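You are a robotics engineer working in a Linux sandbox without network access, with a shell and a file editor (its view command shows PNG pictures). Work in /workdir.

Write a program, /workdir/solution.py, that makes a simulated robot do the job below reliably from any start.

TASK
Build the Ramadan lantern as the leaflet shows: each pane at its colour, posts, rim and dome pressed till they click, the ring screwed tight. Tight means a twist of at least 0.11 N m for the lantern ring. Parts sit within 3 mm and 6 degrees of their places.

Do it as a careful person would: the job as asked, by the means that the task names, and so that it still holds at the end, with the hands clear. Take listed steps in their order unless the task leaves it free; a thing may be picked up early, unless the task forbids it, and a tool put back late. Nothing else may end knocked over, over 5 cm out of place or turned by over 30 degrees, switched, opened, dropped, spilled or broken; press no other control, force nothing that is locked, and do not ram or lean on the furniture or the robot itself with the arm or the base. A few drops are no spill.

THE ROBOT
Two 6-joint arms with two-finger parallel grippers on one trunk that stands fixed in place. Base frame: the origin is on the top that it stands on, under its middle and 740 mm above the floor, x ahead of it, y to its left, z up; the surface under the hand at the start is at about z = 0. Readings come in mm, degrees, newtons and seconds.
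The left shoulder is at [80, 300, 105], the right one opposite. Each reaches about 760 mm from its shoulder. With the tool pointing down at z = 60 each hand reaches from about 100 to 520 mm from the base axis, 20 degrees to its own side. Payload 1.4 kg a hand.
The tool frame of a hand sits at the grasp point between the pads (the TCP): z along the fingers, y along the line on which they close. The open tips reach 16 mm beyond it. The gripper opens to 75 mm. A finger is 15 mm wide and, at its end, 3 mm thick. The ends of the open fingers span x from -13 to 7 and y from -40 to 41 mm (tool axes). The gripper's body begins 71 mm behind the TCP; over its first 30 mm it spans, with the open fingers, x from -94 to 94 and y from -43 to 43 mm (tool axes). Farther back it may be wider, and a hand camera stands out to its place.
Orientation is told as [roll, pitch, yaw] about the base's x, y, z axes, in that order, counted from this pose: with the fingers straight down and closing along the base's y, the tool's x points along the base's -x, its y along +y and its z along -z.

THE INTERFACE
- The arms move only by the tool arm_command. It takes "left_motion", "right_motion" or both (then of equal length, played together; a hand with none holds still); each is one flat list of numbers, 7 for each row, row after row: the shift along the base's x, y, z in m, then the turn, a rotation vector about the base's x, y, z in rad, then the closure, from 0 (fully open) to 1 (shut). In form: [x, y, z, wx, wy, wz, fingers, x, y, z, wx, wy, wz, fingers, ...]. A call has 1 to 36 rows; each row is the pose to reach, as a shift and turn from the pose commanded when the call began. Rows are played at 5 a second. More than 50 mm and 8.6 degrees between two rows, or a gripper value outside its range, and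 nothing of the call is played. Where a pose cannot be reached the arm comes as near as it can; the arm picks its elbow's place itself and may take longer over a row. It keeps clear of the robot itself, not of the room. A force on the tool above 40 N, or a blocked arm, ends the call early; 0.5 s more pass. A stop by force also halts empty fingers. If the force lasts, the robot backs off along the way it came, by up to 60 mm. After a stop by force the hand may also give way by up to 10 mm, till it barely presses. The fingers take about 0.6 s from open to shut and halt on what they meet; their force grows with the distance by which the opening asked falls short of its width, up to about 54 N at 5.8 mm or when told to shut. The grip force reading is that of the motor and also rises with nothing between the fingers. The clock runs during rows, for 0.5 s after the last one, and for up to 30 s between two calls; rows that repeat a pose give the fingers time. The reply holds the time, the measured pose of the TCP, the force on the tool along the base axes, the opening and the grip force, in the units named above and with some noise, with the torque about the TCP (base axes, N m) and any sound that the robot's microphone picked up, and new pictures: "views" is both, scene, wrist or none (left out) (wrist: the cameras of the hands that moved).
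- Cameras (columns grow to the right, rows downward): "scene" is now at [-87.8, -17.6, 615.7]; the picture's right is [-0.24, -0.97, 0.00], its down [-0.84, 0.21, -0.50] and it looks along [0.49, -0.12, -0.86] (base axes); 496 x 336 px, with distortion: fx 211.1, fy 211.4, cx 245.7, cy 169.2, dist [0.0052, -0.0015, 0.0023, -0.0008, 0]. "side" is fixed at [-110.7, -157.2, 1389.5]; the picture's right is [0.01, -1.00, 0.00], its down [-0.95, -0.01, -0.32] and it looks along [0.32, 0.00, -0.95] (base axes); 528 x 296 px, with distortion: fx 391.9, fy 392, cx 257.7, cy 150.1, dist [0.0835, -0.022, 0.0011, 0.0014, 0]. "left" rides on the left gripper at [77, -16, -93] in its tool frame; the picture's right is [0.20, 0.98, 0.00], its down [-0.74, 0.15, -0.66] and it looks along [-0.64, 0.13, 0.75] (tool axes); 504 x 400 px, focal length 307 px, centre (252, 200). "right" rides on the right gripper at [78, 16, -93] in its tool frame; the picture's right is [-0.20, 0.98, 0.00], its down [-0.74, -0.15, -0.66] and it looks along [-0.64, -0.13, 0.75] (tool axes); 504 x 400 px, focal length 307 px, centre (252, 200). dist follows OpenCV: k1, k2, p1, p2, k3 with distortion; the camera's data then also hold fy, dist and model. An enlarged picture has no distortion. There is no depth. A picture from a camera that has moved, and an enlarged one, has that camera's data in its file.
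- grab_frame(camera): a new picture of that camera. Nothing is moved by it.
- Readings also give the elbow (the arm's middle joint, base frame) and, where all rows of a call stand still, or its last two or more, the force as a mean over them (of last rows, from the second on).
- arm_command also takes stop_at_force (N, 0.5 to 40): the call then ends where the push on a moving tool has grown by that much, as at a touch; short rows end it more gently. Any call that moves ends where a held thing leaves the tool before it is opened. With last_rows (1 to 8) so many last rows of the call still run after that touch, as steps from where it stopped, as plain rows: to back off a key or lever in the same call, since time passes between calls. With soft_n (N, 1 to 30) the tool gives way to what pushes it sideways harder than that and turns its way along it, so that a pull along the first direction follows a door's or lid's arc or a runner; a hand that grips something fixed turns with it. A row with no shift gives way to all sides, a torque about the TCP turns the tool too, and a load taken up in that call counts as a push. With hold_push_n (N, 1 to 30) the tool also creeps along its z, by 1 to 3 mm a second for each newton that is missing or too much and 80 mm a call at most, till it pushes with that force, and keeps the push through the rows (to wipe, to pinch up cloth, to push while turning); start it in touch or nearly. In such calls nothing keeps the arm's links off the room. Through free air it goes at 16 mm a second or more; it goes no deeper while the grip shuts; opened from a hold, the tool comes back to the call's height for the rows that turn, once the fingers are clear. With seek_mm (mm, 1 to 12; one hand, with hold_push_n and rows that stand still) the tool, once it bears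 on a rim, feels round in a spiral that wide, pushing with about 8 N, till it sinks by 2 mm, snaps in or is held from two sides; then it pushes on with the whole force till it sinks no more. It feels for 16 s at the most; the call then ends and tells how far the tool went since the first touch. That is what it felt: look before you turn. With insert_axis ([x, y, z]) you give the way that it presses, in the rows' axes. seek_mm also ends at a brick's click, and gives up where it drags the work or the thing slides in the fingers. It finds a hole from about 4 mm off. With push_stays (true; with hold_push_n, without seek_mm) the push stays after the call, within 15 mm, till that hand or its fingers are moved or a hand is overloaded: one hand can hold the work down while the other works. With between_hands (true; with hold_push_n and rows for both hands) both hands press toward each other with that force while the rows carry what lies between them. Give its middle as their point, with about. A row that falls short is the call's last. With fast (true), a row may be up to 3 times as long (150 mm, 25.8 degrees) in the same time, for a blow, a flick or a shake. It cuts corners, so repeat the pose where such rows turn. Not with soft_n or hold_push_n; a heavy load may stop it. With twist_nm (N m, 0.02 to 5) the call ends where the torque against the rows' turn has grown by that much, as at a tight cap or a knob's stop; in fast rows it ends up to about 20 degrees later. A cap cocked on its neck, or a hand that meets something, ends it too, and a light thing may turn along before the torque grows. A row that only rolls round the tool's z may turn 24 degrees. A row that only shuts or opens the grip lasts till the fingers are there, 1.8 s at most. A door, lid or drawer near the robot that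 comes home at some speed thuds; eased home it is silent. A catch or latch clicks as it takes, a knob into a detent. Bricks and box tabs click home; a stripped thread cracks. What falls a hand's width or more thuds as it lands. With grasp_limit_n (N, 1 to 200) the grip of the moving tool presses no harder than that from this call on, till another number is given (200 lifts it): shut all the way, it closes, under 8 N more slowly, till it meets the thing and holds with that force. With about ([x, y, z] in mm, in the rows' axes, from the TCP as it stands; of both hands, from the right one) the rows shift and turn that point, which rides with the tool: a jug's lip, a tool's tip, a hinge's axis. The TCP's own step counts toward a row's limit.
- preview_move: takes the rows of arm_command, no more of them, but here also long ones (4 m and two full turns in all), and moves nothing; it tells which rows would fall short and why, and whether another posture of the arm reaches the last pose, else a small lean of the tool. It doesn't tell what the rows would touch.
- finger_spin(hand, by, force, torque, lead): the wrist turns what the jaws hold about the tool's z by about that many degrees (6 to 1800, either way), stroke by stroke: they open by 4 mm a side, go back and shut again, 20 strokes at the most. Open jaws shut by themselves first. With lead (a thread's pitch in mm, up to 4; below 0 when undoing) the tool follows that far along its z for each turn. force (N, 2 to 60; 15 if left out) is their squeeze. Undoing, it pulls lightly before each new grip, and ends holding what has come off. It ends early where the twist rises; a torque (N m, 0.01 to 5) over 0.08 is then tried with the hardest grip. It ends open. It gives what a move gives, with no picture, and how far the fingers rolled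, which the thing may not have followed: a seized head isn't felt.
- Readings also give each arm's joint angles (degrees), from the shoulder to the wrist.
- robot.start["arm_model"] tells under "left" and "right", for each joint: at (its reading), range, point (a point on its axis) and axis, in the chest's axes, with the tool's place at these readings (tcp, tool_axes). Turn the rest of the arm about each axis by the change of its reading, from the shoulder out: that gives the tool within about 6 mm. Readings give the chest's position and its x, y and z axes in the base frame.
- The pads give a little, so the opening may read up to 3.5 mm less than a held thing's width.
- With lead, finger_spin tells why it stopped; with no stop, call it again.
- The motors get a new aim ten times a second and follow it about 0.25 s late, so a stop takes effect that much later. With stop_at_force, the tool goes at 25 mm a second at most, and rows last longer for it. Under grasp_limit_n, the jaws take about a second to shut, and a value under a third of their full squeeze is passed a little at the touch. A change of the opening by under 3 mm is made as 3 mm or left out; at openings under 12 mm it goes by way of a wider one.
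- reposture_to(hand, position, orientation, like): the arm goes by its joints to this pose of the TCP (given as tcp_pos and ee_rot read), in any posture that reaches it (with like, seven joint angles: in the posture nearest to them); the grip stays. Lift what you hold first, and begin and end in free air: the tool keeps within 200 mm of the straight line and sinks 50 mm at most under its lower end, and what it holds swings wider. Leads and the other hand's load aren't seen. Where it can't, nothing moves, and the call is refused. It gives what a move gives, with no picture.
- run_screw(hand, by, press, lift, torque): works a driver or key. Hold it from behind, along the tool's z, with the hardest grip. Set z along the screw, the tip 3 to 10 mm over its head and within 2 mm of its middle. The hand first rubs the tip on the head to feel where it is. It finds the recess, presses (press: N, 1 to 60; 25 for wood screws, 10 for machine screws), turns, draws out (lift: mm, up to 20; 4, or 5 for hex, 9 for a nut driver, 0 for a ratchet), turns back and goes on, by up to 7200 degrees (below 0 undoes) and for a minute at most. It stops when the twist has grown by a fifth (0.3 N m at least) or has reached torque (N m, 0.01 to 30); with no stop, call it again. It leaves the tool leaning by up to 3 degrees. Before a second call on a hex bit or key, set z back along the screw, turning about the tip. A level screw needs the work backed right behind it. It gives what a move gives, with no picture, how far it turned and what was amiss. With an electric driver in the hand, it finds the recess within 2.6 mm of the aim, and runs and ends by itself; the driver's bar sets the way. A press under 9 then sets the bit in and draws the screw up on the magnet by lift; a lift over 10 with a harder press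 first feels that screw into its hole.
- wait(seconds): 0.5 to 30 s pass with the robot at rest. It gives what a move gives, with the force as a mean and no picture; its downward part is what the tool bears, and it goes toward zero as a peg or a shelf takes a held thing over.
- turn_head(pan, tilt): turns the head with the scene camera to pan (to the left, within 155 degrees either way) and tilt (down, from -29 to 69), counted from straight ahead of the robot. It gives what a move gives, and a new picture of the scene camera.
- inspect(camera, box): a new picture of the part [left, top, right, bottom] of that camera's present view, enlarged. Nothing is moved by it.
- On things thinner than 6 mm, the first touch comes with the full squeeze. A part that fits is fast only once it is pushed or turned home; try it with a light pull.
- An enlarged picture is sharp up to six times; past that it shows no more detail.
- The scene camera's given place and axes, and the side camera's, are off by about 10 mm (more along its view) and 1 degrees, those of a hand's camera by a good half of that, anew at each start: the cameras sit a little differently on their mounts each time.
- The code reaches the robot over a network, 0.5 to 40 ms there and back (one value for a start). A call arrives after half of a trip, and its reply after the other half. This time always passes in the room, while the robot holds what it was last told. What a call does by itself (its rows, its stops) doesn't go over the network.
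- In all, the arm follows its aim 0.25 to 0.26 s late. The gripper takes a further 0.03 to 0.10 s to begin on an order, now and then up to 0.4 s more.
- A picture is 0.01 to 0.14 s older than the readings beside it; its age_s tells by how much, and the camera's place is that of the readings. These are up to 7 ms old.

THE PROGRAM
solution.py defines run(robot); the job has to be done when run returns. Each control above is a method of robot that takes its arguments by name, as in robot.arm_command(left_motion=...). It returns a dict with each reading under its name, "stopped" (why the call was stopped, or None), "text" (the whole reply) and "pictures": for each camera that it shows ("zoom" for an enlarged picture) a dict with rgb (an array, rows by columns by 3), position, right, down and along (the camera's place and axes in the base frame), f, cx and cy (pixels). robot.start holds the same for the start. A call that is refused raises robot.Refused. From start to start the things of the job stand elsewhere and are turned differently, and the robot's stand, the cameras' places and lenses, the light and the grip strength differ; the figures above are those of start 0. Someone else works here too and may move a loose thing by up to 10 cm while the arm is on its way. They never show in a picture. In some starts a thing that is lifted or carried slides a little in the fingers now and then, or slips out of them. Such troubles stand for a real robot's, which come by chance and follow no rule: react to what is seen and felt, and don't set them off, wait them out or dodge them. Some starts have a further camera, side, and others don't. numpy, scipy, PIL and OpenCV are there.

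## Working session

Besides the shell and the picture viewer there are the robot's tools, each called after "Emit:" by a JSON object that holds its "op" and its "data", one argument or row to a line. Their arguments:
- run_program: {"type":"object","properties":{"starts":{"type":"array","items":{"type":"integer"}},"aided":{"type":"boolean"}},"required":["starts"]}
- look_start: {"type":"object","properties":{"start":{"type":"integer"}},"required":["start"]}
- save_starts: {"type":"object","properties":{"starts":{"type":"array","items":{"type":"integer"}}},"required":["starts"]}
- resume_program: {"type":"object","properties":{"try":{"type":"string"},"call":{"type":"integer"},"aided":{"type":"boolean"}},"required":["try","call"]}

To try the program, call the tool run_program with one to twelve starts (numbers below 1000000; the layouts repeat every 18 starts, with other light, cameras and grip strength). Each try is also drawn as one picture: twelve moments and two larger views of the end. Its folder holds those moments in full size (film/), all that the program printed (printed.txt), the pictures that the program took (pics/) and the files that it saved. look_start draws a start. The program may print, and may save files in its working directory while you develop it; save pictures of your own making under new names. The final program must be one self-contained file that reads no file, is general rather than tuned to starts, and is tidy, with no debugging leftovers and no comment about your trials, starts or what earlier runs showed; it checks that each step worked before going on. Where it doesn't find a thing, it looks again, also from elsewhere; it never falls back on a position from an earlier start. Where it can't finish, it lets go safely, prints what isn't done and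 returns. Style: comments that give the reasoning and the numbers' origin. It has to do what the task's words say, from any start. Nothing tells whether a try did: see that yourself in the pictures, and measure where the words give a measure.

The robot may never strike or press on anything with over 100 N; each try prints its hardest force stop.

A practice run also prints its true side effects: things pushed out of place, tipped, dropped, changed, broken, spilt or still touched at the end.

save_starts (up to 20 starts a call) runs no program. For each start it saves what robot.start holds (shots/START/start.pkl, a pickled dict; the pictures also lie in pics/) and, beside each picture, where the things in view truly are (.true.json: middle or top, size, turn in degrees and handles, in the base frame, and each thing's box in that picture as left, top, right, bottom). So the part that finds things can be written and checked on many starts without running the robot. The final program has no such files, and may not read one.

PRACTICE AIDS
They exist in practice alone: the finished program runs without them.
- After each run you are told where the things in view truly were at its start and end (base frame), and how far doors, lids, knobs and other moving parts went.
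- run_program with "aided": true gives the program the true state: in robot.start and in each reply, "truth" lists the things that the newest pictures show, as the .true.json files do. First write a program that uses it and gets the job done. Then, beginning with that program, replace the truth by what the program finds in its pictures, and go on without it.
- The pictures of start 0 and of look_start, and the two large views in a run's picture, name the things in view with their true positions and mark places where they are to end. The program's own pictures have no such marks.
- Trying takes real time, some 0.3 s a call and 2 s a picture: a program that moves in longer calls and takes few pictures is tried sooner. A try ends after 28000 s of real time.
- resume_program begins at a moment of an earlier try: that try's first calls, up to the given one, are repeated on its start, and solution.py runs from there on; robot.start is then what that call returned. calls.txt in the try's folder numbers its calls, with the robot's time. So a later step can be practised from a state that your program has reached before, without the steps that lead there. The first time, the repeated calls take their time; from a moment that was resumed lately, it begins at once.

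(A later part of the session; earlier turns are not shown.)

```bash
cd /workdir && cat dev/steps.py
```

```text
# ---------------------------------------------------------------- making room, and putting things right

def recover(cell, thing):
    """After a failed step, get the hands clear and find out where the thing is."""
    for arm in cell.arms.values():
        if arm.push.any():
            arm.relax()
        part = arm.held
        if part and (arm.width < 0.4 * arm.held_width or part not in cell.parts or part.clicked):
            let_go(arm, 20)
        elif clearance(arm, arm.joints)[0] < 8 or part and part.T[2, 3] < 15:
            with contextlib.suppress(Trouble):
                arm.line(shifted(z=25) @ arm.T if part else approach(arm.T, 30))
    if thing in (cell.left.held, cell.right.held):
        return
    if thing.T is not None and thing.holder is not cell.base:
        arm = cell.nearest_arm(thing)
        if thing.holder:
            if not look_over(arm, thing.holder):
                locate(cell, thing.holder)
            if look_over(arm, thing):
                return
        elif thing.seat is not None and norm((thing.T - cell.base.T @ thing.seat)[:2, 3]) < 25:
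            check_base(cell)
            thing.T = cell.base.T @ thing.seat
            if turn_to(arm, apply(thing.T, thing.middle), (170, 260), [thing]) and check_seat(arm, thing, 6):
                return
        elif abs(apply(thing.T, thing.points)[:, 2].min()) < 8 and look_over(arm, thing):
            return
    if thing.holder is not cell.base:
        locate(cell, thing)


def has_gone(cell, thing):
    """Whether the head has a good sight of the thing's place, and the thing is not there."""
    found = glance(cell, 'scene', thing, shift=(6, 6, 3))
    return found.shown > 30 and found.share < 0.3 or found.good(0.6) and norm((found.T - thing.T)[:3, 3]) > 10


def check_base(cell):
    if has_gone(cell, cell.base):
        locate(cell, cell.base)


def check_table(cell):
    """Someone else works here too: find anew whatever is no longer at its place on the table."""
    for thing in [cell.base] + cell.parts:
        if thing.holder is None and thing not in (cell.left.held, cell.right.held) \
                and (thing.T is None or apply(thing.T, thing.points)[:, 2].min() < 8 and has_gone(cell, thing)):
            locate(cell, thing)


def persist(cell, thing, step, tries=5):
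    """Do a step with a thing; after each failure, take stock and begin it again."""
    for attempt in range(tries):
        try:
            note('=====', getattr(step, '__name__', 'pull'), thing.name, attempt, DBG['time'])
            if attempt:
                recover(cell, thing)
            return step(cell, thing)
        except Trouble as trouble:
            print('%s: %s' % (thing.name, trouble))
            note('TROUBLE', thing.name, trouble, where(trouble))
    raise Trouble('no success with the %s in %d tries' % (thing.name, tries))


def in_the_way(cell, site, spots, radius):
    """Whether things of this radius at these spots would stop the base on its way to the site, or crowd it there."""
    gaps = cdist(np.atleast_2d(spots)[:, :2], np.linspace(cell.base.T[:2, 3], site[:2], 12))
    # 160 mm leave the gripper's body room beside the finished lantern.
    return (gaps.min(1) < np.minimum(cell.base.radius + radius + 10, gaps[:, 0] - 1)) | (gaps[:, -1] < 160)


def free_spots(cell, part, arm, count):
    """Spots on the table, some way apart, that have room for the part and suit this arm."""
    spots = block(np.arange(160, 420, 15), np.arange(-560, 440, 15), (0,))
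    room = table_gaps(cell, spots, [part], part.radius + 70) - part.radius
    cost = np.abs(np.linalg.norm(spots - arm.shoulder, axis=1) - 250) + 0.3 * cdist(spots, part.T[None, :3, 3])[:, 0] - 2 * room
    cost[(room < 15) | in_the_way(cell, cell.site[:3, 3], spots, part.radius + 10)] = np.inf
    chosen = []
    while len(chosen) < count and np.isfinite(cost.min()):
        chosen.append(spots[np.argmin(cost)])
        cost[np.linalg.norm(spots - chosen[-1], axis=1) < 50] = np.inf
    return np.reshape(chosen, (-1, 3))


def put_down(arm, T):
    """Set the held part on the table in this pose."""
    arm.travel(shifted(z=25) @ T @ inv(arm.grip))
    arm.line(shifted(z=5) @ T @ inv(arm.grip))
    arm.line(shifted(z=-4) @ T @ inv(arm.grip), step=2, touching=True)
    let_go(arm).T = T


def shift(cell, part):
    """Move a part to a free spot, turned so that it is easy to take from there. Tells whether any grasp would do."""
    goals = []
    for arm in cell.arms.values():
        poses = (shifted(*free_spots(cell, part, arm, 3).T)[:, None] @ rz(np.arange(0, 360, 30)) @ part.rests[0]).reshape(-1, 4, 4)
        score = ease_at(arm, poses[:, None] @ part.hold.poses, part.hold.opening, [part]).max(1)
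        goals += list(poses[score > score.max(initial=-np.inf) - 4])
    if not goals:
        raise Trouble('there is no free spot for the %s' % part.name)
    goals = np.array(goals)
    arm = grab(cell, part, [part.hold] + part.spare, goals, 25)
    if arm:
        put_down(arm, goals[easiest(arm, goals, 25)])
        if not see(arm, part):
            raise Trouble('the %s is not where it was set down' % part.name)
    return arm is not None


def slide(cell, thing, hold, goal, force):
    """Pinch a thing that is too big to lift, and drag it over the table to the goal.

    It takes about so many newtons, which the arm is asked for beforehand; later it is asked for what it took."""
    own = [thing] + cell.parts_in(thing)
    scores = np.array([np.minimum(ease_at(arm, thing.T @ hold.poses, hold.opening, [thing]),
                                  ease_at(arm, goal @ hold.poses, hold.opening, own)) - hold.costs for arm in cell.arms.values()])
    if np.isinf(scores.max()):
        raise Trouble('no hand can drag the %s' % thing.name)
    i, k = np.unravel_index(np.argmax(scores), scores.shape)
    arm, moment = list(cell.arms.values())[i], 0.0
    note('slide', thing.name, arm.hand, scores.max(), thing.T, goal)
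    arm.other.park()
    if not look_over(arm, thing):
        raise Trouble('the %s is not where it was' % thing.name)
    take(arm, thing, hold, hold.poses[k])
    try:
        for _ in range(10):
            way, spin = (goal[:3, 3] - thing.T[:3, 3]) * (1, 1, 0), wrap(heading(goal[:, 0]) - heading(thing.T[:, 0]))
            left, centre = max(norm(way), 2 * abs(spin)), arm.grip[:3, 3]
            note('drag', thing.T, left, force, moment, arm.width, arm.force)
            if left < 8:
                break
            share = min(1.0, 30 / left)
            there = shifted(*thing.T[:2, 3] + share * way[:2]) @ rz(heading(thing.T[:, 0]) + share * spin)
            arm.line(there @ inv(arm.grip), push=arm.torques(np.r_[force * way / left, 0, 0, moment], centre), touching=True)
            wrench = arm.wrench(centre)
            force, moment = np.clip(wrench[:3] @ unit(way), 1, 14), np.clip(wrench[5], -0.7, 0.7)
        arm.relax()
    finally:
        let_go(arm, 12, hold.lead)
        cell.put(thing, level(thing.T))
    if not see(arm, thing, search=25):
        raise Trouble('the %s is not where it was dragged' % thing.name)


def pull_rack(cell, rack, part):
    """Pull a rack away from a part that it hems in. It stays within 40 mm of its place, where 50 are allowed."""
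    def gap(T):
        edges = np.vstack([np.linspace(*corners, 12) for corners in rack.points[::2].reshape(2, 2, 3)])
        return table_gaps(cell, apply(T, edges), [rack] + cell.parts_in(rack), 5.0).min()

    start, best, goal = rack.T, -np.inf, None
    away = heading(start[:, 0] * np.sign(-apply(inv(start), part.T[:3, 3])[0]))
    for distance, bend in itertools.product((28, 36), (0, -25, 25, -45, 45)):
        T = shifted(*apply(rz(away + bend), distance * X)) @ rack.home
        if gap(T) > min(gap(start), 3):
            cell.put(rack, T)
            score = max(ease_at(arm, (part.T @ part.alike)[:, None] @ hold.poses, hold.opening, [part]).max()
                        for arm in cell.arms.values() for hold in [part.hold] + part.spare) - 0.1 * distance
            note('pull', distance, bend, score)
            best, goal = max((best, goal), (score, T), key=lambda pair: pair[0])
    cell.put(rack, start)
    if goal is None:
        raise Trouble('no hand can take the %s' % part.name)
    # The handle is a pane or post near the rack's middle, taken low, so that the rack neither turns nor tips.
    handle = min(cell.parts_in(rack), key=lambda p: abs(p.seat[1, 3]))
    poses = handle.seat @ rz([0, 180])[:, None] @ held_at((-0.4 * handle.radius, 0, 42), [35, 42, 50])
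    width = np.ptp(handle.points[:, 1])
    slide(cell, rack, Hold(poses, 0.0, width + 12, width, lead=80), goal, 1.5)


def make_room(cell, part):
    """No grasp fits round a part, so move its nearest neighbour."""
    def gap(thing):
        return box_gap(apply(inv(thing.T), part.T[None, :3, 3]).T, thing.points)[0]

    neighbour = min((t for t in cell.racks + cell.parts if t is not part and t.holder is None and t.T is not None), key=gap)
    if gap(neighbour) > 110:
        raise Trouble('no hand can take the %s' % part.name)
    persist(cell, neighbour, functools.partial(pull_rack, part=part) if neighbour in cell.racks else shift, 2)


# ---------------------------------------------------------------- the steps of the leaflet

def choose_site(cell):
    """Where the base is to stand: near enough to the left arm for all six slots, and to the right for the top parts.

    From 320 and 380 mm on, the arms have to lean more and more. The panes' racks are on the left, so a
    corner of the base is to point at that shoulder: then each slot takes a pane with a moderate roll of the wrist."""
    base, sites = cell.base, block(np.arange(190, 271, 10), np.arange(-30, 71, 10), (0,))
    sites = np.vstack([sites, base.T[:3, 3] * (1, 1, 0)])
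    left, right, drag = cdist([cell.left.shoulder, cell.right.shoulder, sites[-1]], sites)
    loose = [part for part in cell.parts if part.holder is None]
    cost = np.maximum(left - 320, 0) / 10 + np.maximum(right - 380, 0) / 10 + 0.01 * drag \
        + np.maximum(150 - table_gaps(cell, sites, [base] + loose, 150.0), 0) / 10 + np.maximum(190 - sites[:, 0], 0) \
        + [3 * sum(in_the_way(cell, site, part.T[:3, 3], part.radius)[0] for part in loose) for site in sites]
    site, yaw = sites[np.argmin(cost)], heading(base.T[:, 0])
    return shifted(*site) @ rz(yaw + wrap(heading(site - cell.left.shoulder) - yaw, 60))


def set_base(cell, base):
    def off_site():
        off = sixes(inv(cell.site) @ base.T)
        return norm(off[:2]) > 14 or abs(off[5]) > 8

    check_table(cell)
    cell.site = choose_site(cell)
    note('site', cell.site, base.T)
    for part in cell.parts:
        if part.holder is None and in_the_way(cell, cell.site[:3, 3], part.T[:3, 3], part.radius)[0]:
            if not persist(cell, part, shift):
                raise Trouble('the %s cannot be moved out of the way' % part.name)
    if off_site():
        # One finger goes into the candle's well, the other outside a flat of the base.
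        poses = base.alike[:, None] @ held_at((0, (WELL_SIDE + BASE_SIDE) / 2, BASE_TOP - 8), [0, 8], (0, 0, TIP))
        slide(cell, base, Hold(poses, 0.0, 66, 52.5), cell.site, 5.0)
        if off_site():
            raise Trouble('the base has not come to its site')
    if norm(cell.marks[-1][:2] - base.T[:2, 3]) > 30:      # the arms' errors matter most where the lantern is built
        calibrate(cell, 3)


def fetch(cell, part, hover, turns=None):
    """Take a part for the lantern, if need be after setting it down afresh. Returns the arm and the seat, turned to suit it."""
    seats = part.place @ (part.alike if turns is None else turns)
    for _ in range(3):
        arm = grab(cell, part, [part.hold], cell.base.T @ seats, hover)
        if arm:
            part.seat = seats[easiest(arm, cell.base.T @ seats, hover)]
            return arm, part.seat
        if part.holder or not shift(cell, part):
            make_room(cell, part)
    raise Trouble('no hand can take the %s for the lantern' % part.name)


def set_candle(cell, candle):
    arm, seat = fetch(cell, candle, 35)
    bring(arm, shifted(z=35) @ seat)
    any(lower(arm, seat, 4) for _ in pecks(arm, shifted(z=10) @ seat))
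    leave(arm, 19)


def set_pane(cell, pane):
    """A pane goes in corner first, slides to the slot's end and then stands up, which needs no exact heading."""
    def slanted(along, height, slant=6.0):
        return seat @ shifted(21 + along, 0, height) @ ry(slant) @ shifted(-21)

    arm, seat = fetch(cell, pane, 30)
    top = BASE_TOP - WELL_FLOOR
    bring(arm, shifted(z=32) @ seat)
    for _ in pecks(arm, slanted(-3, top - 0.5), (21, 0, 0)):
        way = slanted(4, top - 4.5), slanted(4, top - 4.5, 0), slanted(0, top - 8, 0)
        arm.line(*[tool_for(arm, T) for T in way], step=2, touching=True)
        if lower(arm, seat, 3):
            break
    leave(arm, 11)


def set_post(cell, post):
    arm, seat = fetch(cell, post, 15)
    bring(arm, shifted(*14 * unit(seat[:2, 3]), 15) @ seat)
    any(press(arm, seat, (12, 24)) for _ in pecks(arm, shifted(z=PIN_TOP - BASE_TOP) @ seat))
    leave(arm, 9)


def set_rim(cell, rim):
    arm, seat = fetch(cell, rim, 18)
    bring(arm, shifted(z=18) @ seat)
    fingertips = apply(inv(arm.grip), (3, 0, 12))
    any(press(arm, seat, (10, 17, 24, 31), fingertips) for _ in pecks(arm, shifted(z=POST_PIN) @ seat))
    leave(arm, 12)


def set_dome(cell, dome):
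    arm, seat = fetch(cell, dome, 20)
    bring(arm, shifted(z=20) @ seat)
    any(press(arm, seat, (12, 20, 27, 34)) for _ in pecks(arm, shifted(z=COLLAR_TOP - RIM_PLATE) @ seat))
    leave(arm, 17)


def set_crown(cell, crown):
    arm, seat = fetch(cell, crown, 30)
    bring(arm, shifted(z=30) @ seat)
    any(lower(arm, seat, 2) for _ in pecks(arm, shifted(z=STUD_TOP - KNOB_TOP) @ seat))
    leave(arm, 16)


def turning_range(arm, ring, grasp, opening):
    """The middle and the width (degrees) of the widest range through which the arm can turn this grasp on the stud."""
    yaws = np.arange(0, 360, 5)
    poses = arm.cell.base.T @ shifted(z=5) @ ring.place @ rz(yaws) @ grasp
    ok = ease(arm, poses, opening, [ring]) + 0.03 * np.abs(ik(arm.hand, poses)[:, 5]) > 9
    runs = [np.cumprod(np.roll(ok, -k)).sum() for k in range(len(yaws))]
    return yaws[np.argmax(runs)] + 2.5 * (max(runs) - 1), 5.0 * (max(runs) - 1)


def set_ring(cell, ring):
    """Hold the ring by its nut, bear on the stud with it and turn till the thread has caught."""
    arm, _ = fetch(cell, ring, 15, rz(np.arange(0, 360, 10)))
    middle, width = turning_range(arm, ring, inv(arm.grip), arm.width)
    note('range', middle, width)
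    start, sweep = ring.place @ rz(middle + min(40, width / 2)), min(80, width)
    entry = shifted(z=RING_ENTRY) @ start
    bring(arm, shifted(z=20) @ start)
    for _ in range(6):
        hover(arm, shifted(z=2.5) @ entry)
        arm.line(tool_for(arm, shifted(z=-3) @ entry), step=1.5, touching=True)
        arm.line(tool_for(arm, shifted(z=-3) @ entry), step=0.5, push=downward(arm, 3), touching=True)
        measure(arm, ring)
        off = offset(arm, start)
        note('on stud', off, arm.force)
        if norm(off[:2]) < 1.8:
            for turned in np.linspace(0, sweep, 5)[1:]:
                way = [tool_for(arm, shifted(z=off[2] - 1) @ start @ rz(-a)) for a in (turned - sweep / 8, turned)]
                arm.line(*way, step=6, push=downward(arm, 3), touching=True)
            note('turned', offset(arm, start))
        arm.relax()
        # The arm is so soft here that a pull of 1.5 N lifts a ring that has not caught by over 5 mm.
        before = offset(arm, start)[2]
        arm.line(shifted(z=2) @ arm.T, step=1, push=downward(arm, -1.5), touching=True)
        rise = offset(arm, start)[2] - before
        measure(arm, ring)
        off = offset(arm, start)
        note('pulled', rise, off, arm.force)
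        arm.relax()
        if rise < 2.5 and norm(off[:2]) < 2.5 and off[2] < RING_ENTRY - 0.5:
            ring.seat = shifted(z=RING_ENTRY - 3) @ start @ rz(off[5])
            return leave(arm, 15)
        arm.line(shifted(z=max(RING_ENTRY + 5 - off[2], 1)) @ arm.T, step=3)
    raise Trouble("the ring's thread does not catch")


def tighten(cell, ring):
    """Screw the ring down in quarter turns, taking its loop by the faces and by the edges in turn."""
    def tool(yaw):
        return cell.base.T @ shifted(z=height) @ ring.place @ rz(yaw) @ grasp

    def sweep(first, last, **options):
        arm.line(*[tool(yaw) for yaw in np.linspace(first, last, int(abs(first - last) / 8) + 2)[1:]], rest=0, **options)

    def hand_yaw():
        return end + wrap(heading((inv(cell.base.T @ ring.place) @ arm.T @ inv(grasp))[:, 0]) - end)

    def twist():
        return arm.torque[2] + np.cross(arm.T[:3, 3] - ring.T[:3, 3], arm.force)[2] / 1000

    def creep():
        """Go on in small steps. The reading is up to 0.1 N m too high, and rises by 0.016 N m a degree once the
        ring is seated; so 5 degrees past a steady 0.15 N m, the twist is between 0.13 and 0.25 N m."""
        first, firm = hand_yaw(), 0
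        for yaw in np.arange(first - 1.5, max(first - 25, end - 4), -1.5):
            arm.line(tool(yaw), step=3, touching=True)
            firm = firm + 1 if twist() >= 0.15 else 0
            note('creep', yaw, hand_yaw(), twist(), arm.width)
            if arm.width < arm.held_width - 0.5:        # the loop is working its way out of the pads
                return firm > 0
            if firm == 2:
                arm.line(tool(yaw - 5), step=3, touching=True)
                note('final', hand_yaw(), twist(), arm.width)
                return True
        return False

    grasp = held_at((0, 0, RING_LOOP), 60, (0, 0, 10))
    arm = max(cell.arms.values(), key=lambda arm: turning_range(arm, ring, grasp, 60)[1])
    end = turning_range(arm, ring, grasp, 60)[0] - 50
    note('range', arm.hand, turning_range(arm, ring, grasp, 60))
    seat = inv(ring.place) @ ring.seat
    height, yaw = seat[2, 3], heading(seat[:, 0])
    arm.closure = 1 - 60 / FULL_OPENING
    arm.travel(approach(tool(end + 45), 40))
    for stroke in range(48):        # the thread has under 7 turns of 1 mm
        if stroke % 3 == 0:
            found = measure(arm, ring, 0 if stroke else 4)
            if not found.good(0.4):
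                ring.holder = None
                raise Trouble('the ring is not seen on its stud')
            seat = inv(cell.base.T @ ring.place) @ found.T
            height, yaw = seat[2, 3], heading(seat[:, 0])
        begin = end + 8 + (yaw - end - 8) % 90
        if stroke:
            sweep(hand_yaw(), begin, step=14)
        else:
            arm.line(approach(tool(begin), 40), tool(begin))
        arm.fingers(0)
        note('stroke', stroke, height, yaw, begin - end, arm.width, apply(arm.T, (0, 0, 10)) - apply(tool(begin), (0, 0, 10)))
        ring.holder = None
        arm.hold(ring, inv(arm.T) @ cell.base.T @ shifted(z=height) @ ring.place @ rz(yaw))
        try:
            if not (2 < arm.width < 8 or 33 < arm.width < 39):
                raise Trouble('the fingers missed the ring')
            try:
                sweep(begin, end, step=14 if height > 2.5 else 7, touching=True, twist_nm=0.12,
                      push=downward(arm, 1.5 if height > 5 else 0))
                resists = twist() >= 0.15
            except Stopped:
                resists = True
            note('   end', hand_yaw() - end, twist(), arm.force, arm.width, resists)
            tight = resists and creep() and height < 3
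            if arm.push.any():
                arm.relax(1)
        finally:
            turned = begin - hand_yaw()
            height, yaw, arm.held = height - turned / 360, yaw - turned, None
            cell.set_in(ring, cell.base, shifted(z=height) @ ring.place @ rz(yaw))
            arm.fingers(60)
        if tight:
            with contextlib.suppress(Trouble):
                sweep(hand_yaw(), end + 45, step=14)
                arm.line(approach(arm.T, 40))
            return
    raise Trouble('the ring does not get tight')


# ---------------------------------------------------------------- the job

class Part(Thing):
    """A part of the lantern: its place on the base, the step that sets it there, and how it is taken.

    The spare holds are only for moving it on the table."""

    def __init__(self, name, model, turns, place, step, hold, spare=(), clicks=False, rests=(np.eye(4),)):
        super().__init__(name, model, turns=turns, rests=rests)
        self.place, self.step, self.hold, self.spare, self.clicks = place, step, hold, list(spare), clicks


def make_parts():
    """All parts in the leaflet's order. The more upright the hand, the stiffer the arm, hence the cost of a tilt."""
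    def hold(poses, tilts, *sizes):
        tilts = np.array(tilts, float)
        return Hold(poses(tilts), 0.4 * np.abs(tilts), *sizes)

    rim_foot = BASE_TOP + POST_HEIGHT
    crown_foot = rim_foot + RIM_PLATE + KNOB_TOP
    # Close to a wall there is room for the gripper's body only if the hand leans sideways.
    leans, tilts = np.meshgrid((0, -10, 10, -15, 15, -20, 20, -25, 25), np.arange(0, 51, 10))
    candle = Hold(shifted(z=44) @ rx(leans) @ held_at((0, 0, 0), tilts), 0.3 * tilts + 0.5 * np.abs(leans), 33, 22)
    pane = hold(lambda t: held_at((0, 0, PANE_HEIGHT - 12), t), (15, 20, 25, 30, 35, 40, 50), 22, 4)
    post = hold(lambda t: on_axis(POST_HEIGHT, t), (10, 15, 20, 25, 30, 35), 9, 4.6, 2.0)      # by its pin
    rim = hold(lambda t: np.array([held_at((0, side * COLLAR_OUT, RIM_PLATE + 1.5), t, (7, 0, TIP)) for side in (1, -1)]),
               (10, 20, 30, 40), 16, 2.5)       # by a wall of its collar
    dome = hold(lambda t: rz([0, 20, 40])[:, None] @ on_axis(63, t), (25, 30, 35, 40, 45), 44, 23.8)       # by its knob
    crown = hold(lambda t: on_axis(2.5, t), (30, 35, 40, 45), 54, 34)
    nut = hold(lambda t: rz(90) @ held_at((0, 0, 6), 90 - t, (2.5, 0, 12.5)), (0, 5, 10, 15, 20), 36, 22.4)
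    return [
        Part('candle', CANDLE, 24, shifted(z=WELL_FLOOR), set_candle, candle),
        *[Part('pane', pane_model('glass'), 2, None, set_pane, pane) for _ in range(6)],
        *[Part('post', POST, 24, rz(60 * k) @ shifted(PIN_OUT, 0, BASE_TOP), set_post, post, clicks=True) for k in range(6)],
        Part('rim', RIM, 6, shifted(z=rim_foot), set_rim, rim, clicks=True),
        Part('dome', dome_model(), 6, shifted(z=rim_foot + RIM_PLATE), set_dome, dome,
             [hold(lambda t: rz([0, 30])[:, None] @ on_axis(65, t), (-10, 0, 12), 44, 23.8)], clicks=True),
        Part('crown', CROWN, 24, shifted(z=crown_foot), set_crown, crown, [hold(lambda t: on_axis(3.5, t), (-10, 0, 15), 50, 34)]),
        Part('ring', ring_model(), 2, shifted(z=crown_foot + CROWN_HEIGHT), set_ring, nut,
             [hold(lambda t: shifted(z=6) @ rx(102) @ rz([90, -90])[:, None] @ held_at((0, 0, 0), t, (1, 0, 11)), (-15, 0, 15, 30), 36, 22.4)], rests=[rx(-102)])]


def survey_room(cell, base):
    """Find the walls and the base, and by the base the errors of the arms and cameras."""
    cell.lens['scene'] = cell.call('turn_head', pan=0, tilt=52)['pictures']['scene']
    views = head_views(cell)
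    find_room(cell, views, cell.leaflet, 20.0)
    locate(cell, base, views)
    calibrate(cell, 5)


def survey_table(cell, base):
    """Find all the rest, and which pane belongs in which slot."""
    views = head_views(cell)
    find_room(cell, views, cell.leaflet, 2.0)
    for thing in cell.racks + sorted((p for p in cell.parts if p.holder is None), key=lambda p: -p.radius):
        locate(cell, thing, views)
        thing.home = thing.T
    overlook(cell)
    marks = read_marks(cell)
    for pane, slot in zip(cell.parts_in(cell.racks[0]), match_panes(cell, cell.racks[0], marks)):
        pane.name, pane.model = marks[slot] + ' pane', pane_model(marks[slot])
        pane.place = rz(60 * slot + 30) @ shifted(SLOT_OUT, 0, WELL_FLOOR) @ rz(90)
    base.model, cell.floor = base_model(marks), 0.0


def set_part(cell, part):
    if part.holder is not cell.base:
        check_table(cell)
        part.step(cell, part)
    if part.step is set_ring:
        tighten(cell, part)


def furnish(cell):
    cell.parts, cell.leaflet = make_parts(), Thing('leaflet', LEAFLET)
    cell.racks = [Thing('pane rack', PANE_RACK), Thing('post rack', POST_RACK)]
    cell.things += cell.parts + cell.racks + [cell.leaflet]
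    for rack, step in zip(cell.racks, (set_pane, set_post)):
        for part, y in zip([p for p in cell.parts if p.step is step], RACK_PLACES):
            part.holder, part.seat = rack, shifted(0, y, RACK_FLOOR)


def in_order(cell):
    """The parts in the leaflet's order. Of panes and posts the far ones come first, so that none hides the next one's place."""
    steps = [part.step for part in cell.parts]
    return sorted(cell.parts, key=lambda p: (steps.index(p.step), -norm(apply(cell.base.T, p.place[:3, 3]) - cell.left.shoulder)))


def build(cell):
    for arm in cell.arms.values():      # the fingertips may begin just between the tops of the panes
        with contextlib.suppress(Trouble):
            arm.line(shifted(z=20) @ arm.T @ ry(-6))
    for step in (survey_room, survey_table, set_base):
        persist(cell, cell.base, step)
    for part in in_order(cell):
        persist(cell, part, set_part)


def clear_hands(cell):
    for arm in cell.arms.values():
        with contextlib.suppress(Trouble):
            if arm.held:
                recover(cell, arm.held)
            if arm.held:
                put_down(arm, shifted(*free_spots(cell, arm.held, arm, 1)[0]) @ arm.held.resting(arm.held.T))
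        with contextlib.suppress(Trouble):
            arm.park()
```

```bash
cd /workdir && cat dev/body.py dev/room.py dev/arm.py
```

```text
# ---------------------------------------------------------------- the robot's own shape
# Measured in its pictures, in tool axes. A finger is a right-angled plate: its straight edge faces the
# camera at x = 7, its end is 12 mm wide at z = 16, and its far edge slopes away at about 45 degrees.

TIP = 16.0
FULL_OPENING = 75.0
CAMERA = {'left': np.array([77.0, -16.0, -93.0]), 'right': np.array([78.0, 16.0, -93.0])}


@functools.lru_cache(200)
def hand_model(opening):
    end = [(7, 0, TIP), (7, 2.8, TIP), (-4.6, 0, TIP), (-4.6, 2, TIP)]
    pad = [(7, 0, -7.7), (7, 6.85, -7.7), (-20.6, 0, -3), (-20.6, 2, -3)]
    neck = [(7, 2.4, -30), (7, 14, -30), (-46, 2.4, -30), (-46, 3, -30)]
    root = [(7, 3, -52), (7, 34, -52), (-92, 3, -42), (-92, 20, -52)]
    model = [Piece('dark', [(x, side * (y + opening / 2 + 0.1), z) for x, y, z in points], rough=rough)
             for side in (1, -1) for points, rough in ((end + pad, False), (pad + neck, False), (neck + root, True))]
    return model + [Piece('dark', block((-95, 12), (-43, 43), (-85, -48)), rough=True)]


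# The rest of the arm as boxes for the pictures, and as balls (x, y, z, radius) for keeping clear.
LINK_BOXES = [[Piece(None, block(*size), rough=True) for size in sizes] for sizes in (
    [((-40, 42), (-46, 46), (-105, 28))],
    [((-30, 30), (-42, 42), (-20, UPPER + 40))],
    [((-105, 40), (-58, 58), (-45, 90)), ((-100, -20), (-42, 42), (0, FORE + 40))],
    [((-82, 35), (-38, 38), (-30, 112))],
    [],
    [((-76, -12), (-32, 32), (-190, -85))])]
LINK_BALLS = [np.array(balls, float) for balls in (
    [(0, 0, -60, 58), (10, 0, 0, 60)],
    [(0, 0, z, 42) for z in (55, 110, 165, 215)],
    [(0, 0, 0, 58), (-55, 0, 35, 56)] + [(-60, 0, z, 42) for z in (95, 145, 195, 245)],
    [(-45, 0, 30, 36), (-47, 0, 76, 38), (0, 0, 45, 34)])]
TRUNK_BALLS, ARM_BALLS = sum(map(len, LINK_BALLS[:2])), sum(map(len, LINK_BALLS))


@functools.lru_cache(200)
def hand_balls(hand, opening):
    balls = []
    for z, thick, far in ((14.5, 3, -6), (10, 3.8, -10), (4.5, 4.8, -15), (-2, 6, -21), (-10, 8, -28),
                          (-20, 11, -37), (-31, 15, -52), (-44, 24, -92)):
        r = thick / 2
        balls += [(x, side * (opening / 2 + r), z, r) for x in np.linspace(7 - r, far + r, 5) for side in (1, -1)]
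    balls += [(x, y, -68, 17) for x in (-78, -54, -30, -5) for y in (-26, 0, 26)]
    balls += [(x, y, -55, 5) for x in (-90, -66, -42, -18, 7) for y in (-38, 38)]
    balls += [(x, y, -55, 5) for x in (-90, 7) for y in (-19, 0, 19)]
    balls += [(x, side * (opening / 2 + 16), -62, 12) for x in (-80, -42, -5) for side in (1, -1)]
    balls += [(-44, 0, z, 32) for z in (-105, -135, -165)]
    y = CAMERA[hand][1]
    return np.array(balls + [(5, y / 4, -112, 13), (30, y / 2, -110, 13), (55, y, -107, 13), (85, y, -102, 24)])


def arm_blockers(hand, q, opening):
    frames = links(hand, q)
    return list(zip(LINK_BOXES, frames)) + [(hand_model(round(opening)), frames[5])]


def arm_balls(hand, q, opening, load=None):
    """Centres (postures x balls x 3) and radii of the arm, the hand and, last, what it holds."""
    frames = links(hand, np.atleast_2d(q))
    tool = hand_balls(hand, round(opening))
    sets = LINK_BALLS + [tool if load is None else np.vstack([tool, load])]
    centres = [b[:, :3] @ np.swapaxes(T[:, :3, :3], 1, 2) + T[:, None, :3, 3]
               for b, T in zip(sets, frames[:4] + frames[5:])]
    return np.concatenate(centres, 1), np.concatenate([b[:, 3] for b in sets])


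# ---------------------------------------------------------------- things, and keeping clear of them

class Trouble(Exception):
    """A step has not worked."""


class Stopped(Trouble):
    """A move has ended early."""


class Thing:
    """Something in the room: its model, its pose T (None while unknown) and how unsure that is (mm)."""

    def __init__(self, name, model, T=None, slack=0.0, turns=1, rests=(np.eye(4),)):
        self.name, self.model, self.T, self.slack = name, model, T, slack
        self.alike = rz(np.arange(turns) * 360.0 / turns)       # the turns that leave its shape the same
        self.round = turns > 6
        self.home, self.clicked = None, False      # where it was first seen, and whether it has clicked in
        self.holder = self.seat = None      # the rack or the base that it stands in, and its pose there
        self.points = np.vstack([q.points for q in self.lumps])
        self.middle = (self.points.min(0) + self.points.max(0)) / 2
        self.rests = [self.resting(T) for T in rests]       # the ways that it lies on the table, the usual one first

    @property
    def lumps(self):
        return [q for q in self.model if q.normal is None]

    @property
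    def radius(self):
        return np.linalg.norm(apply(self.rests[0], self.points)[:, :2], axis=1).max()

    def resting(self, T):
        """Turned as in T, with its middle over the origin and its lowest point on the table."""
        points = apply(pose(T), self.points)
        return pose(T, -np.r_[(points.min(0) + points.max(0))[:2] / 2, points[:, 2].min()])

    def skin(self):
        """Points about 8 mm apart on its edges, which stand for it while it is carried."""
        ends = np.vstack([q.points[ConvexHull(q.points).simplices[:, :2]] for q in self.lumps])
        s = np.linspace(0, 1, 15)[:, None, None]
        points = (s * ends[:, 0] + (1 - s) * ends[:, 1]).reshape(-1, 3)
        return points[np.unique(np.round(points / 8), axis=0, return_index=True)[1]]

    def narrow(self, gaps, centres, radii):
        """Lower the gaps of these balls (centres 3 x n) where this thing is nearer than all before it."""
        local = self.T[:3, :3].T @ (centres - self.T[:3, 3:])
        near = np.flatnonzero(box_gap(local, self.points) - radii - self.slack < gaps)
        if len(near):
            local = local[:, near]
            gaps[near] = np.minimum(gaps[near], np.min([q.gap(local) for q in self.lumps], 0) - radii[near] - self.slack)


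def table_gaps(cell, spots, ignore=(), enough=110.0):
    """How far each of these spots of the table is from the nearest thing."""
    gaps = np.full(len(spots), enough)
    for thing in cell.obstacles():
        if thing not in ignore:
            thing.narrow(gaps, (spots + 4 * Z).T, np.zeros(len(spots)))
    return gaps


def arms_apart(arm, postures, enough=60.0):
    """For each posture, the least gap (mm) between the two arms."""
    centres, radii = arm_balls(arm.hand, postures, arm.width, arm.load())
    gaps = np.full(centres.shape[:2], enough)
    radii = np.broadcast_to(radii * 1.15 + arm.slack + 10, gaps.shape)
    others, sizes = arm.other.balls()
    cloud = np.r_[others - sizes[:, None], others + sizes[:, None]]
    near = box_gap(centres.reshape(-1, 3).T, cloud).reshape(gaps.shape) - radii < enough
    if near.any():
        gaps[near] = np.minimum((cdist(others, centres[near]) - sizes[:, None]).min(0) - radii[near], enough)
    return gaps.min(1)


def clearance(arm, postures, opening=None, ignore=(), loaded=True, alone=False, enough=45.0):
    """For each posture, the least gap (mm) between this arm, with what it holds, and everything else."""
    centres, radii = arm_balls(arm.hand, postures, arm.width if opening is None else opening, arm.load() if loaded else None)
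    count, hand = len(centres), slice(ARM_BALLS, None)
    gaps = np.full(centres.shape[:2], enough)
    # The robot itself refuses poses in which the hand folds to within about 20 mm of its own shoulder.
    for k in range(TRUNK_BALLS):
        apart = np.sqrt(np.sum((centres[:, hand] - centres[:, k, None]) ** 2, 2))
        gaps[:, hand] = np.minimum(gaps[:, hand], apart - radii[hand] - radii[k] - 15)
    radii = radii * 1.15 + arm.slack        # the bigger a piece of the arm, the less exactly it is known
    gaps[:, hand] = np.minimum(gaps[:, hand], centres[:, hand, 2] - radii[hand] - arm.cell.floor)
    gaps, centres, radii = gaps.ravel(), centres.reshape(-1, 3).T.copy(), np.tile(radii, count)
    for thing in arm.cell.obstacles():
        if thing not in ignore:
            thing.narrow(gaps, centres, radii)
    return np.minimum(gaps.reshape(count, -1).min(1), enough if alone else arms_apart(arm, postures))


def stride(hand, postures):
    """Length of each step along these postures: that of the TCP, or of a point 300 mm from the turning axis."""
    T = fk(hand, postures)
    cos = (np.einsum('nij,nij->n', T[1:, :3, :3], T[:-1, :3, :3]) - 1) / 2
    return np.maximum(np.linalg.norm(np.diff(T[:, :3, 3], axis=0), axis=1), 300 * np.arccos(np.clip(cos, -1, 1)))


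def leg(hand, a, b, step):
    """Postures from a to b, about step mm apart, and how far along each lies."""
    length = stride(hand, np.linspace(a, b, 7)).sum()
    n = int(length / step) + 2
    return np.linspace(a, b, n), np.linspace(0, length, n)


def route(arm, goal, wanted=22.0):
    """Postures through which the arm gets to the goal, keeping the wanted gap (mm) except near its two ends.

    If the straight way in joint angles is blocked, the shortest way over a cloud of free postures is taken."""
    ends = np.array([arm.joints, goal])
    room = np.minimum(clearance(arm, ends), wanted) - 1.5

    def free(a, b):
        postures, _ = leg(arm.hand, a, b, 10.0)
        away = np.abs(postures[:, None] - ends).max(2)
        return np.all(clearance(arm, postures) > np.minimum((room + 1.2 * away).min(1), wanted))

    if free(*ends):
        return ends
    chance = np.random.default_rng(0)
    for count in (80, 240, 500):
        near = fk(arm.hand, ends[np.arange(count) % 2])
        near[:, :3, 3] += chance.normal((-15, 0, 50), (35, 35, 40), (count, 3)) * chance.uniform(0.3, 1.5, (count, 1))
        near = ik(arm.hand, near)
        between = ends[0] + chance.uniform(0, 1, (count, 1)) * (ends[1] - ends[0]) \
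            + chance.normal((0, -12, -5, -8, 0, 0), (15, 15, 15, 20, 12, 15), (count, 6))
        nodes = np.vstack([near, between])
        nodes = nodes[arm.margin(nodes) > 3]
        nodes = np.vstack([ends, nodes[clearance(arm, nodes) > wanted + 3]])
        length = cdist(nodes * [3, 3, 3, 2, 2, 1], nodes * [3, 3, 3, 2, 2, 1]) + 25
        length[0, 1] = length[1, 0] = np.inf
        known = set()
        for _ in range(300):
            total, before = dijkstra(length, indices=0, return_predecessors=True)
            if np.isinf(total[1]):
                break
            way = [1]
            while way[0]:
                way.insert(0, before[way[0]])
            for i, j in zip(way, way[1:]):
                if (i, j) not in known and not free(nodes[i], nodes[j]):
                    length[i, j] = length[j, i] = np.inf
                    break
                known.add((i, j))
            else:
                return nodes[way]
    if wanted > 8:
        return route(arm, goal, wanted / 2)
    raise Trouble('the %s arm finds no free way' % arm.hand)


def viewpoints(arm, target, distances, count=500, turns=70.0, tilts=(0, 55)):
    """Free postures in which this hand's camera has the target in the clear upper part of its picture."""
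    chance = np.random.default_rng(1)
    toward = heading(target - arm.shoulder)
    T = rz(toward + chance.uniform(-turns, turns, count)) @ ry(-chance.uniform(*tilts, count)) \
        @ rx(chance.uniform(-0.3, 0.3, count) * turns) @ DOWN
    ahead = apply(arm.mount, chance.uniform(*distances, (count, 1)) * unit((0, -0.3, 1)))
    T[:, :3, 3] = target - np.einsum('nij,nj->ni', T[:, :3, :3], ahead)
    postures = ik(arm.hand, T)
    postures = postures[arm.margin(postures) > 5]
    return postures[clearance(arm, postures) > 12] if len(postures) else postures


# ---------------------------------------------------------------- driving a soft arm
# Both figures were read off the arm: the stiffness from how far it trails under a known push, the
# friction from how far a command has to reverse before a joint follows.

STIFFNESS = np.array([80.0, 80, 80, 10, 10, 10])        # N m per rad
FRICTION = np.array([0.3, 0.5, 0.55, 0.45, 0.42, 0.35])     # degrees
# What is wrong with an arm's readings, as first guess and spread: each joint's offset and play
# (degrees), its flex (degrees per N m), and the camera's seat (mm, degrees).
ERRORS = np.r_[[0.0] * 6, [0.13] * 6, [0, 0.07, 0.03, 0.4, 0.6, 0], [0.0] * 6]
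SPREAD = np.r_[[1.5] * 3, [3.0] * 3, [0.08] * 6, [0.01, 0.04, 0.04, 0.2, 0.2, 0.2], [6.0] * 3, [1.0] * 3]
MASSES = ((1, 1.2, (0, 0, 170)), (2, 0.9, (-50, 0, 140)), (3, 0.45, (0, 0, 60)), (5, 0.9, (-35, 0, -110)))


def torques(hand, q, link, point, force):
    """The torque (N m) at each joint from a force (N) on a point of this link."""
    frames = links(hand, q)
    at = frames[link] @ np.r_[point, 1.0]
    return np.stack([np.sum(f[..., :3, axis] * np.cross(at[..., :3] - f[..., :3, 3], force), -1) * (j <= link)
                     for j, (f, axis) in enumerate(zip(frames[:5] + frames[4:5], (2, 1, 1, 1, 0, 2)))], -1) / 1000


def weight_torques(hand, q):
    return sum(torques(hand, q, link, point, -9.81 * mass * Z) for link, mass, point in MASSES)


def misreading(errors, lag, load):
    """True minus read joint angles; lag (-1 to 1) tells to which side each joint's play is taken up."""
    return errors[:6] - errors[6:12] * lag + errors[12:18] * load


def camera_pose(pic):
    return pose(Rot.from_matrix(np.array([pic['right'], pic['down'], pic['along']]).T).as_matrix(), pic['position'])


class Arm:
    """One arm. All poses and joint angles that go in or come out are true ones, not readings."""

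    def __init__(self, cell, hand):
        self.cell, self.hand, self.other = cell, hand, None
        self.errors, self.slack = ERRORS.copy(), 20.0
        self.lag, self.side, self.sag, self.free_sag = np.zeros((4, 6))
        self.closure, self.push, self.shoulder = 0.0, np.zeros(6), np.array([60, 300 * SIDE[hand], 0])
        self.held = self.grip = self.held_width = None      # what it holds, the pose of that in the tool, the opening
        self.take(cell.robot.start)
        self.aim = fk(hand, self.q)
        self.mount = inv(self.aim) @ camera_pose(cell.robot.start['pictures'][hand])

    def take(self, reply):
        roll, pitch, yaw = reply[self.hand + '_ee_rot']
        self.q = ik(self.hand, shifted(*reply[self.hand + '_tcp_pos']) @ rz(yaw) @ ry(pitch) @ rx(roll) @ DOWN)
        self.width = float(reply[self.hand + '_width'])
        self.force, self.torque = (np.array(reply.get(self.hand + key, np.zeros(3)), float) for key in ('_contact_force', '_ft_torque'))

    @property
    def joints(self):
        return self.q + misreading(self.errors, self.lag, weight_torques(self.hand, self.q) - self.push)

    @property
    def T(self):
        return fk(self.hand, self.joints)

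    def camera(self, joints, errors=None):
        return fk(self.hand, joints) @ self.mount @ small((self.errors if errors is None else errors)[18:])

    def margin(self, joints):
        return margin(joints - self.errors[:6])

    def hold(self, thing, grip):
        self.held, self.grip, self.held_width = thing, grip, self.width

    def load(self):
        return np.c_[apply(self.grip, self.held.skin), np.zeros(len(self.held.skin))] if self.held else None

    def balls(self):
        centres, radii = arm_balls(self.hand, self.joints, self.width, self.load())
        return centres[0], radii + self.slack

    def torques(self, wrench, point=(0, 0, 0)):
        """The joint torques that put this force (N) and moment (N m), in base axes, on a point of the tool."""
        force, moment = np.asarray(wrench[:3], float), np.asarray(wrench[3:], float)
        moment = moment + np.cross(self.T[:3, :3] @ point, force) / 1000
        return np.r_[force / 1000, moment] @ jacobian(self.hand, self.joints)

    def wrench(self, point=(0, 0, 0)):
        """The force and moment that the joints' springs now put on a point of the tool, beyond their friction."""
        lead = ik(self.hand, self.aim) - self.q - self.sag - FRICTION * self.side
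        return np.linalg.solve(np.array([self.torques(w, point) for w in np.eye(6)]).T, np.radians(lead) * STIFFNESS)

    def relax(self, rows=4):
        """Take the push off, where the tool stands."""
        self.follow([self.joints] * rows, push=np.linspace(self.push, 0 * self.push, rows + 1)[1:], touching=True, rest=2)

    def follow(self, path, push=0.0, rest=2, touching=False, leeway=0.8, **options):
        """Play a path of postures, one to a row.

        The command runs ahead of each joint by its friction and by the sag that was last seen in free air.
        push holds joint torques to exert, for all rows or for each: it is asked for as a lead on the springs."""
        path = np.atleast_2d(path)
        push = np.broadcast_to(push, path.shape)
        sides = [self.side]
        for step in np.diff(np.vstack([self.joints, path]), axis=0):
            sides.append(np.clip(sides[-1] + step / 0.08, -1, 1))
        sides = np.array(sides[1:])
        reads = path - misreading(self.errors, sides, weight_torques(self.hand, path) - push)
        orders = reads + FRICTION * sides + self.sag + np.degrees(push / STIFFNESS)
        orders = np.clip(orders, LIMITS[:, 0] + 0.5, LIMITS[:, 1] - 0.5)
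        rows = [ik(self.hand, self.aim)]
        for order in orders:
            parts = int(stride(self.hand, np.array([rows[-1], order]))[0] / 40) + 1
            rows += list(np.linspace(rows[-1], order, parts + 1)[1:])
        rows = fk(self.hand, np.array(rows[1:] + rows[-1:] * rest))
        before = self.q
        for batch in np.array_split(rows, math.ceil(len(rows) / 36)):
            motion = [float(x) for T in batch for x in
                      (*(T[:3, 3] - self.aim[:3, 3]) / 1000, *turn_between(self.aim, T), self.closure)]
            reply = self.cell.call('arm_command', **{self.hand + '_motion': motion}, **options)
            self.aim = batch[-1]
            if reply['stopped'] or 'out of reach' in reply['text']:
                # The command has been cut back to somewhere unknown. The force reading tells how far it leads.
                lead = np.degrees(self.torques(-np.r_[self.force, self.torque]) / STIFFNESS) * (not reply['stopped'])
                self.aim, self.push = fk(self.hand, self.q + lead), np.zeros(6)
                raise Stopped('the %s arm fell short: %s' % (self.hand, reply['stopped'] or 'out of reach'))
        # The motors went along the plan, bent so that it ends where they were read; the play trails them.
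        went = reads + (self.q - reads[-1]) * np.linspace(0, 1, len(reads) + 1)[1:, None]
        for step in np.diff(np.vstack([before, went]), axis=0):
            self.lag = np.clip(self.lag + step / np.maximum(self.errors[6:12], 0.03), -1, 1)
        self.side, self.push = sides[-1], push[-1]
        if not touching:
            self.sag = np.clip(orders[-1] - self.q - FRICTION * self.side, self.free_sag - leeway, self.free_sag + leeway)

    def travel(self, goal, parking=False):
        """Go to a posture or pose by a free way, slowly where it is tight and at the way's corners."""
        goal = goal if goal.ndim == 1 else ik(self.hand, goal)
        if self.margin(goal) < 0:
            raise Trouble('the %s arm cannot reach its goal' % self.hand)
        if arms_apart(self, np.linspace(self.joints, goal, 8)[1:]).min() < 30 and not parking:
            self.other.park()
        way, path = route(self, goal), []
        for a, b in zip(way, way[1:]):
            postures, along = leg(self.hand, a, b, 6.0)
            speed = np.minimum(0.6 * clearance(self, postures), 0.7 * np.minimum(along, along[-1] - along))
            rows = np.r_[0, np.cumsum(np.diff(along) / np.clip(speed[1:] + 5, 6, 36))]
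            share = np.interp(np.linspace(0, rows[-1], int(rows[-1]) + 2)[1:], rows, np.linspace(0, 1, len(rows)))
            path += list(a + share[:, None] * (b - a))
        self.follow(path, leeway=3.0)
        self.free_sag = self.sag

    def park(self):
        """Go high above this arm's own side of the table, out of the other's way."""
        home = ik(self.hand, shifted(230, 300 * SIDE[self.hand], 240) @ ry(-25) @ DOWN)
        if np.abs(self.joints - home).max() > 5:
            self.travel(home, parking=True)

    def line(self, *goals, step=5.0, push=0.0, **options):
        """Move the tool straight from pose to pose, so many mm to a row, while the push changes evenly."""
        poses = [self.T]
        for goal in goals:
            start = poses[-1]
            shift, spin = goal[:3, 3] - start[:3, 3], turn_between(start, goal)
            n = int(max(norm(shift), 100 * norm(spin)) / step) + 1
            poses += [pose(turn(spin * k / n) @ start[:3, :3], start[:3, 3] + shift * k / n) for k in range(1, n + 1)]
        path = ik(self.hand, np.array(poses[1:]))
        if self.margin(path).min() < -2:
            raise Trouble('the %s arm cannot follow a straight line there' % self.hand)
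        self.follow(path, np.linspace(self.push, np.broadcast_to(push, 6), len(path) + 1)[1:], **options)

    def settle(self, goal, point=(0, 0, 0), within=0.8, tries=3):
        """Correct in free air until this point of the tool is where the goal pose has it."""
        for _ in range(tries):
            if norm(apply(self.T, point) - apply(goal, point)) < within:
                break
            self.line(goal)

    def fingers(self, opening, **options):
        """Set the opening (mm; 0 is the full squeeze) while the arm's command stays as it is."""
        self.closure = float(np.clip(1 - opening / FULL_OPENING, 0, 1))
        motion = [0.0] * 6 + [self.closure]
        self.cell.call('arm_command', **{self.hand + '_motion': motion}, **options)     # the row waits for the fingers
```

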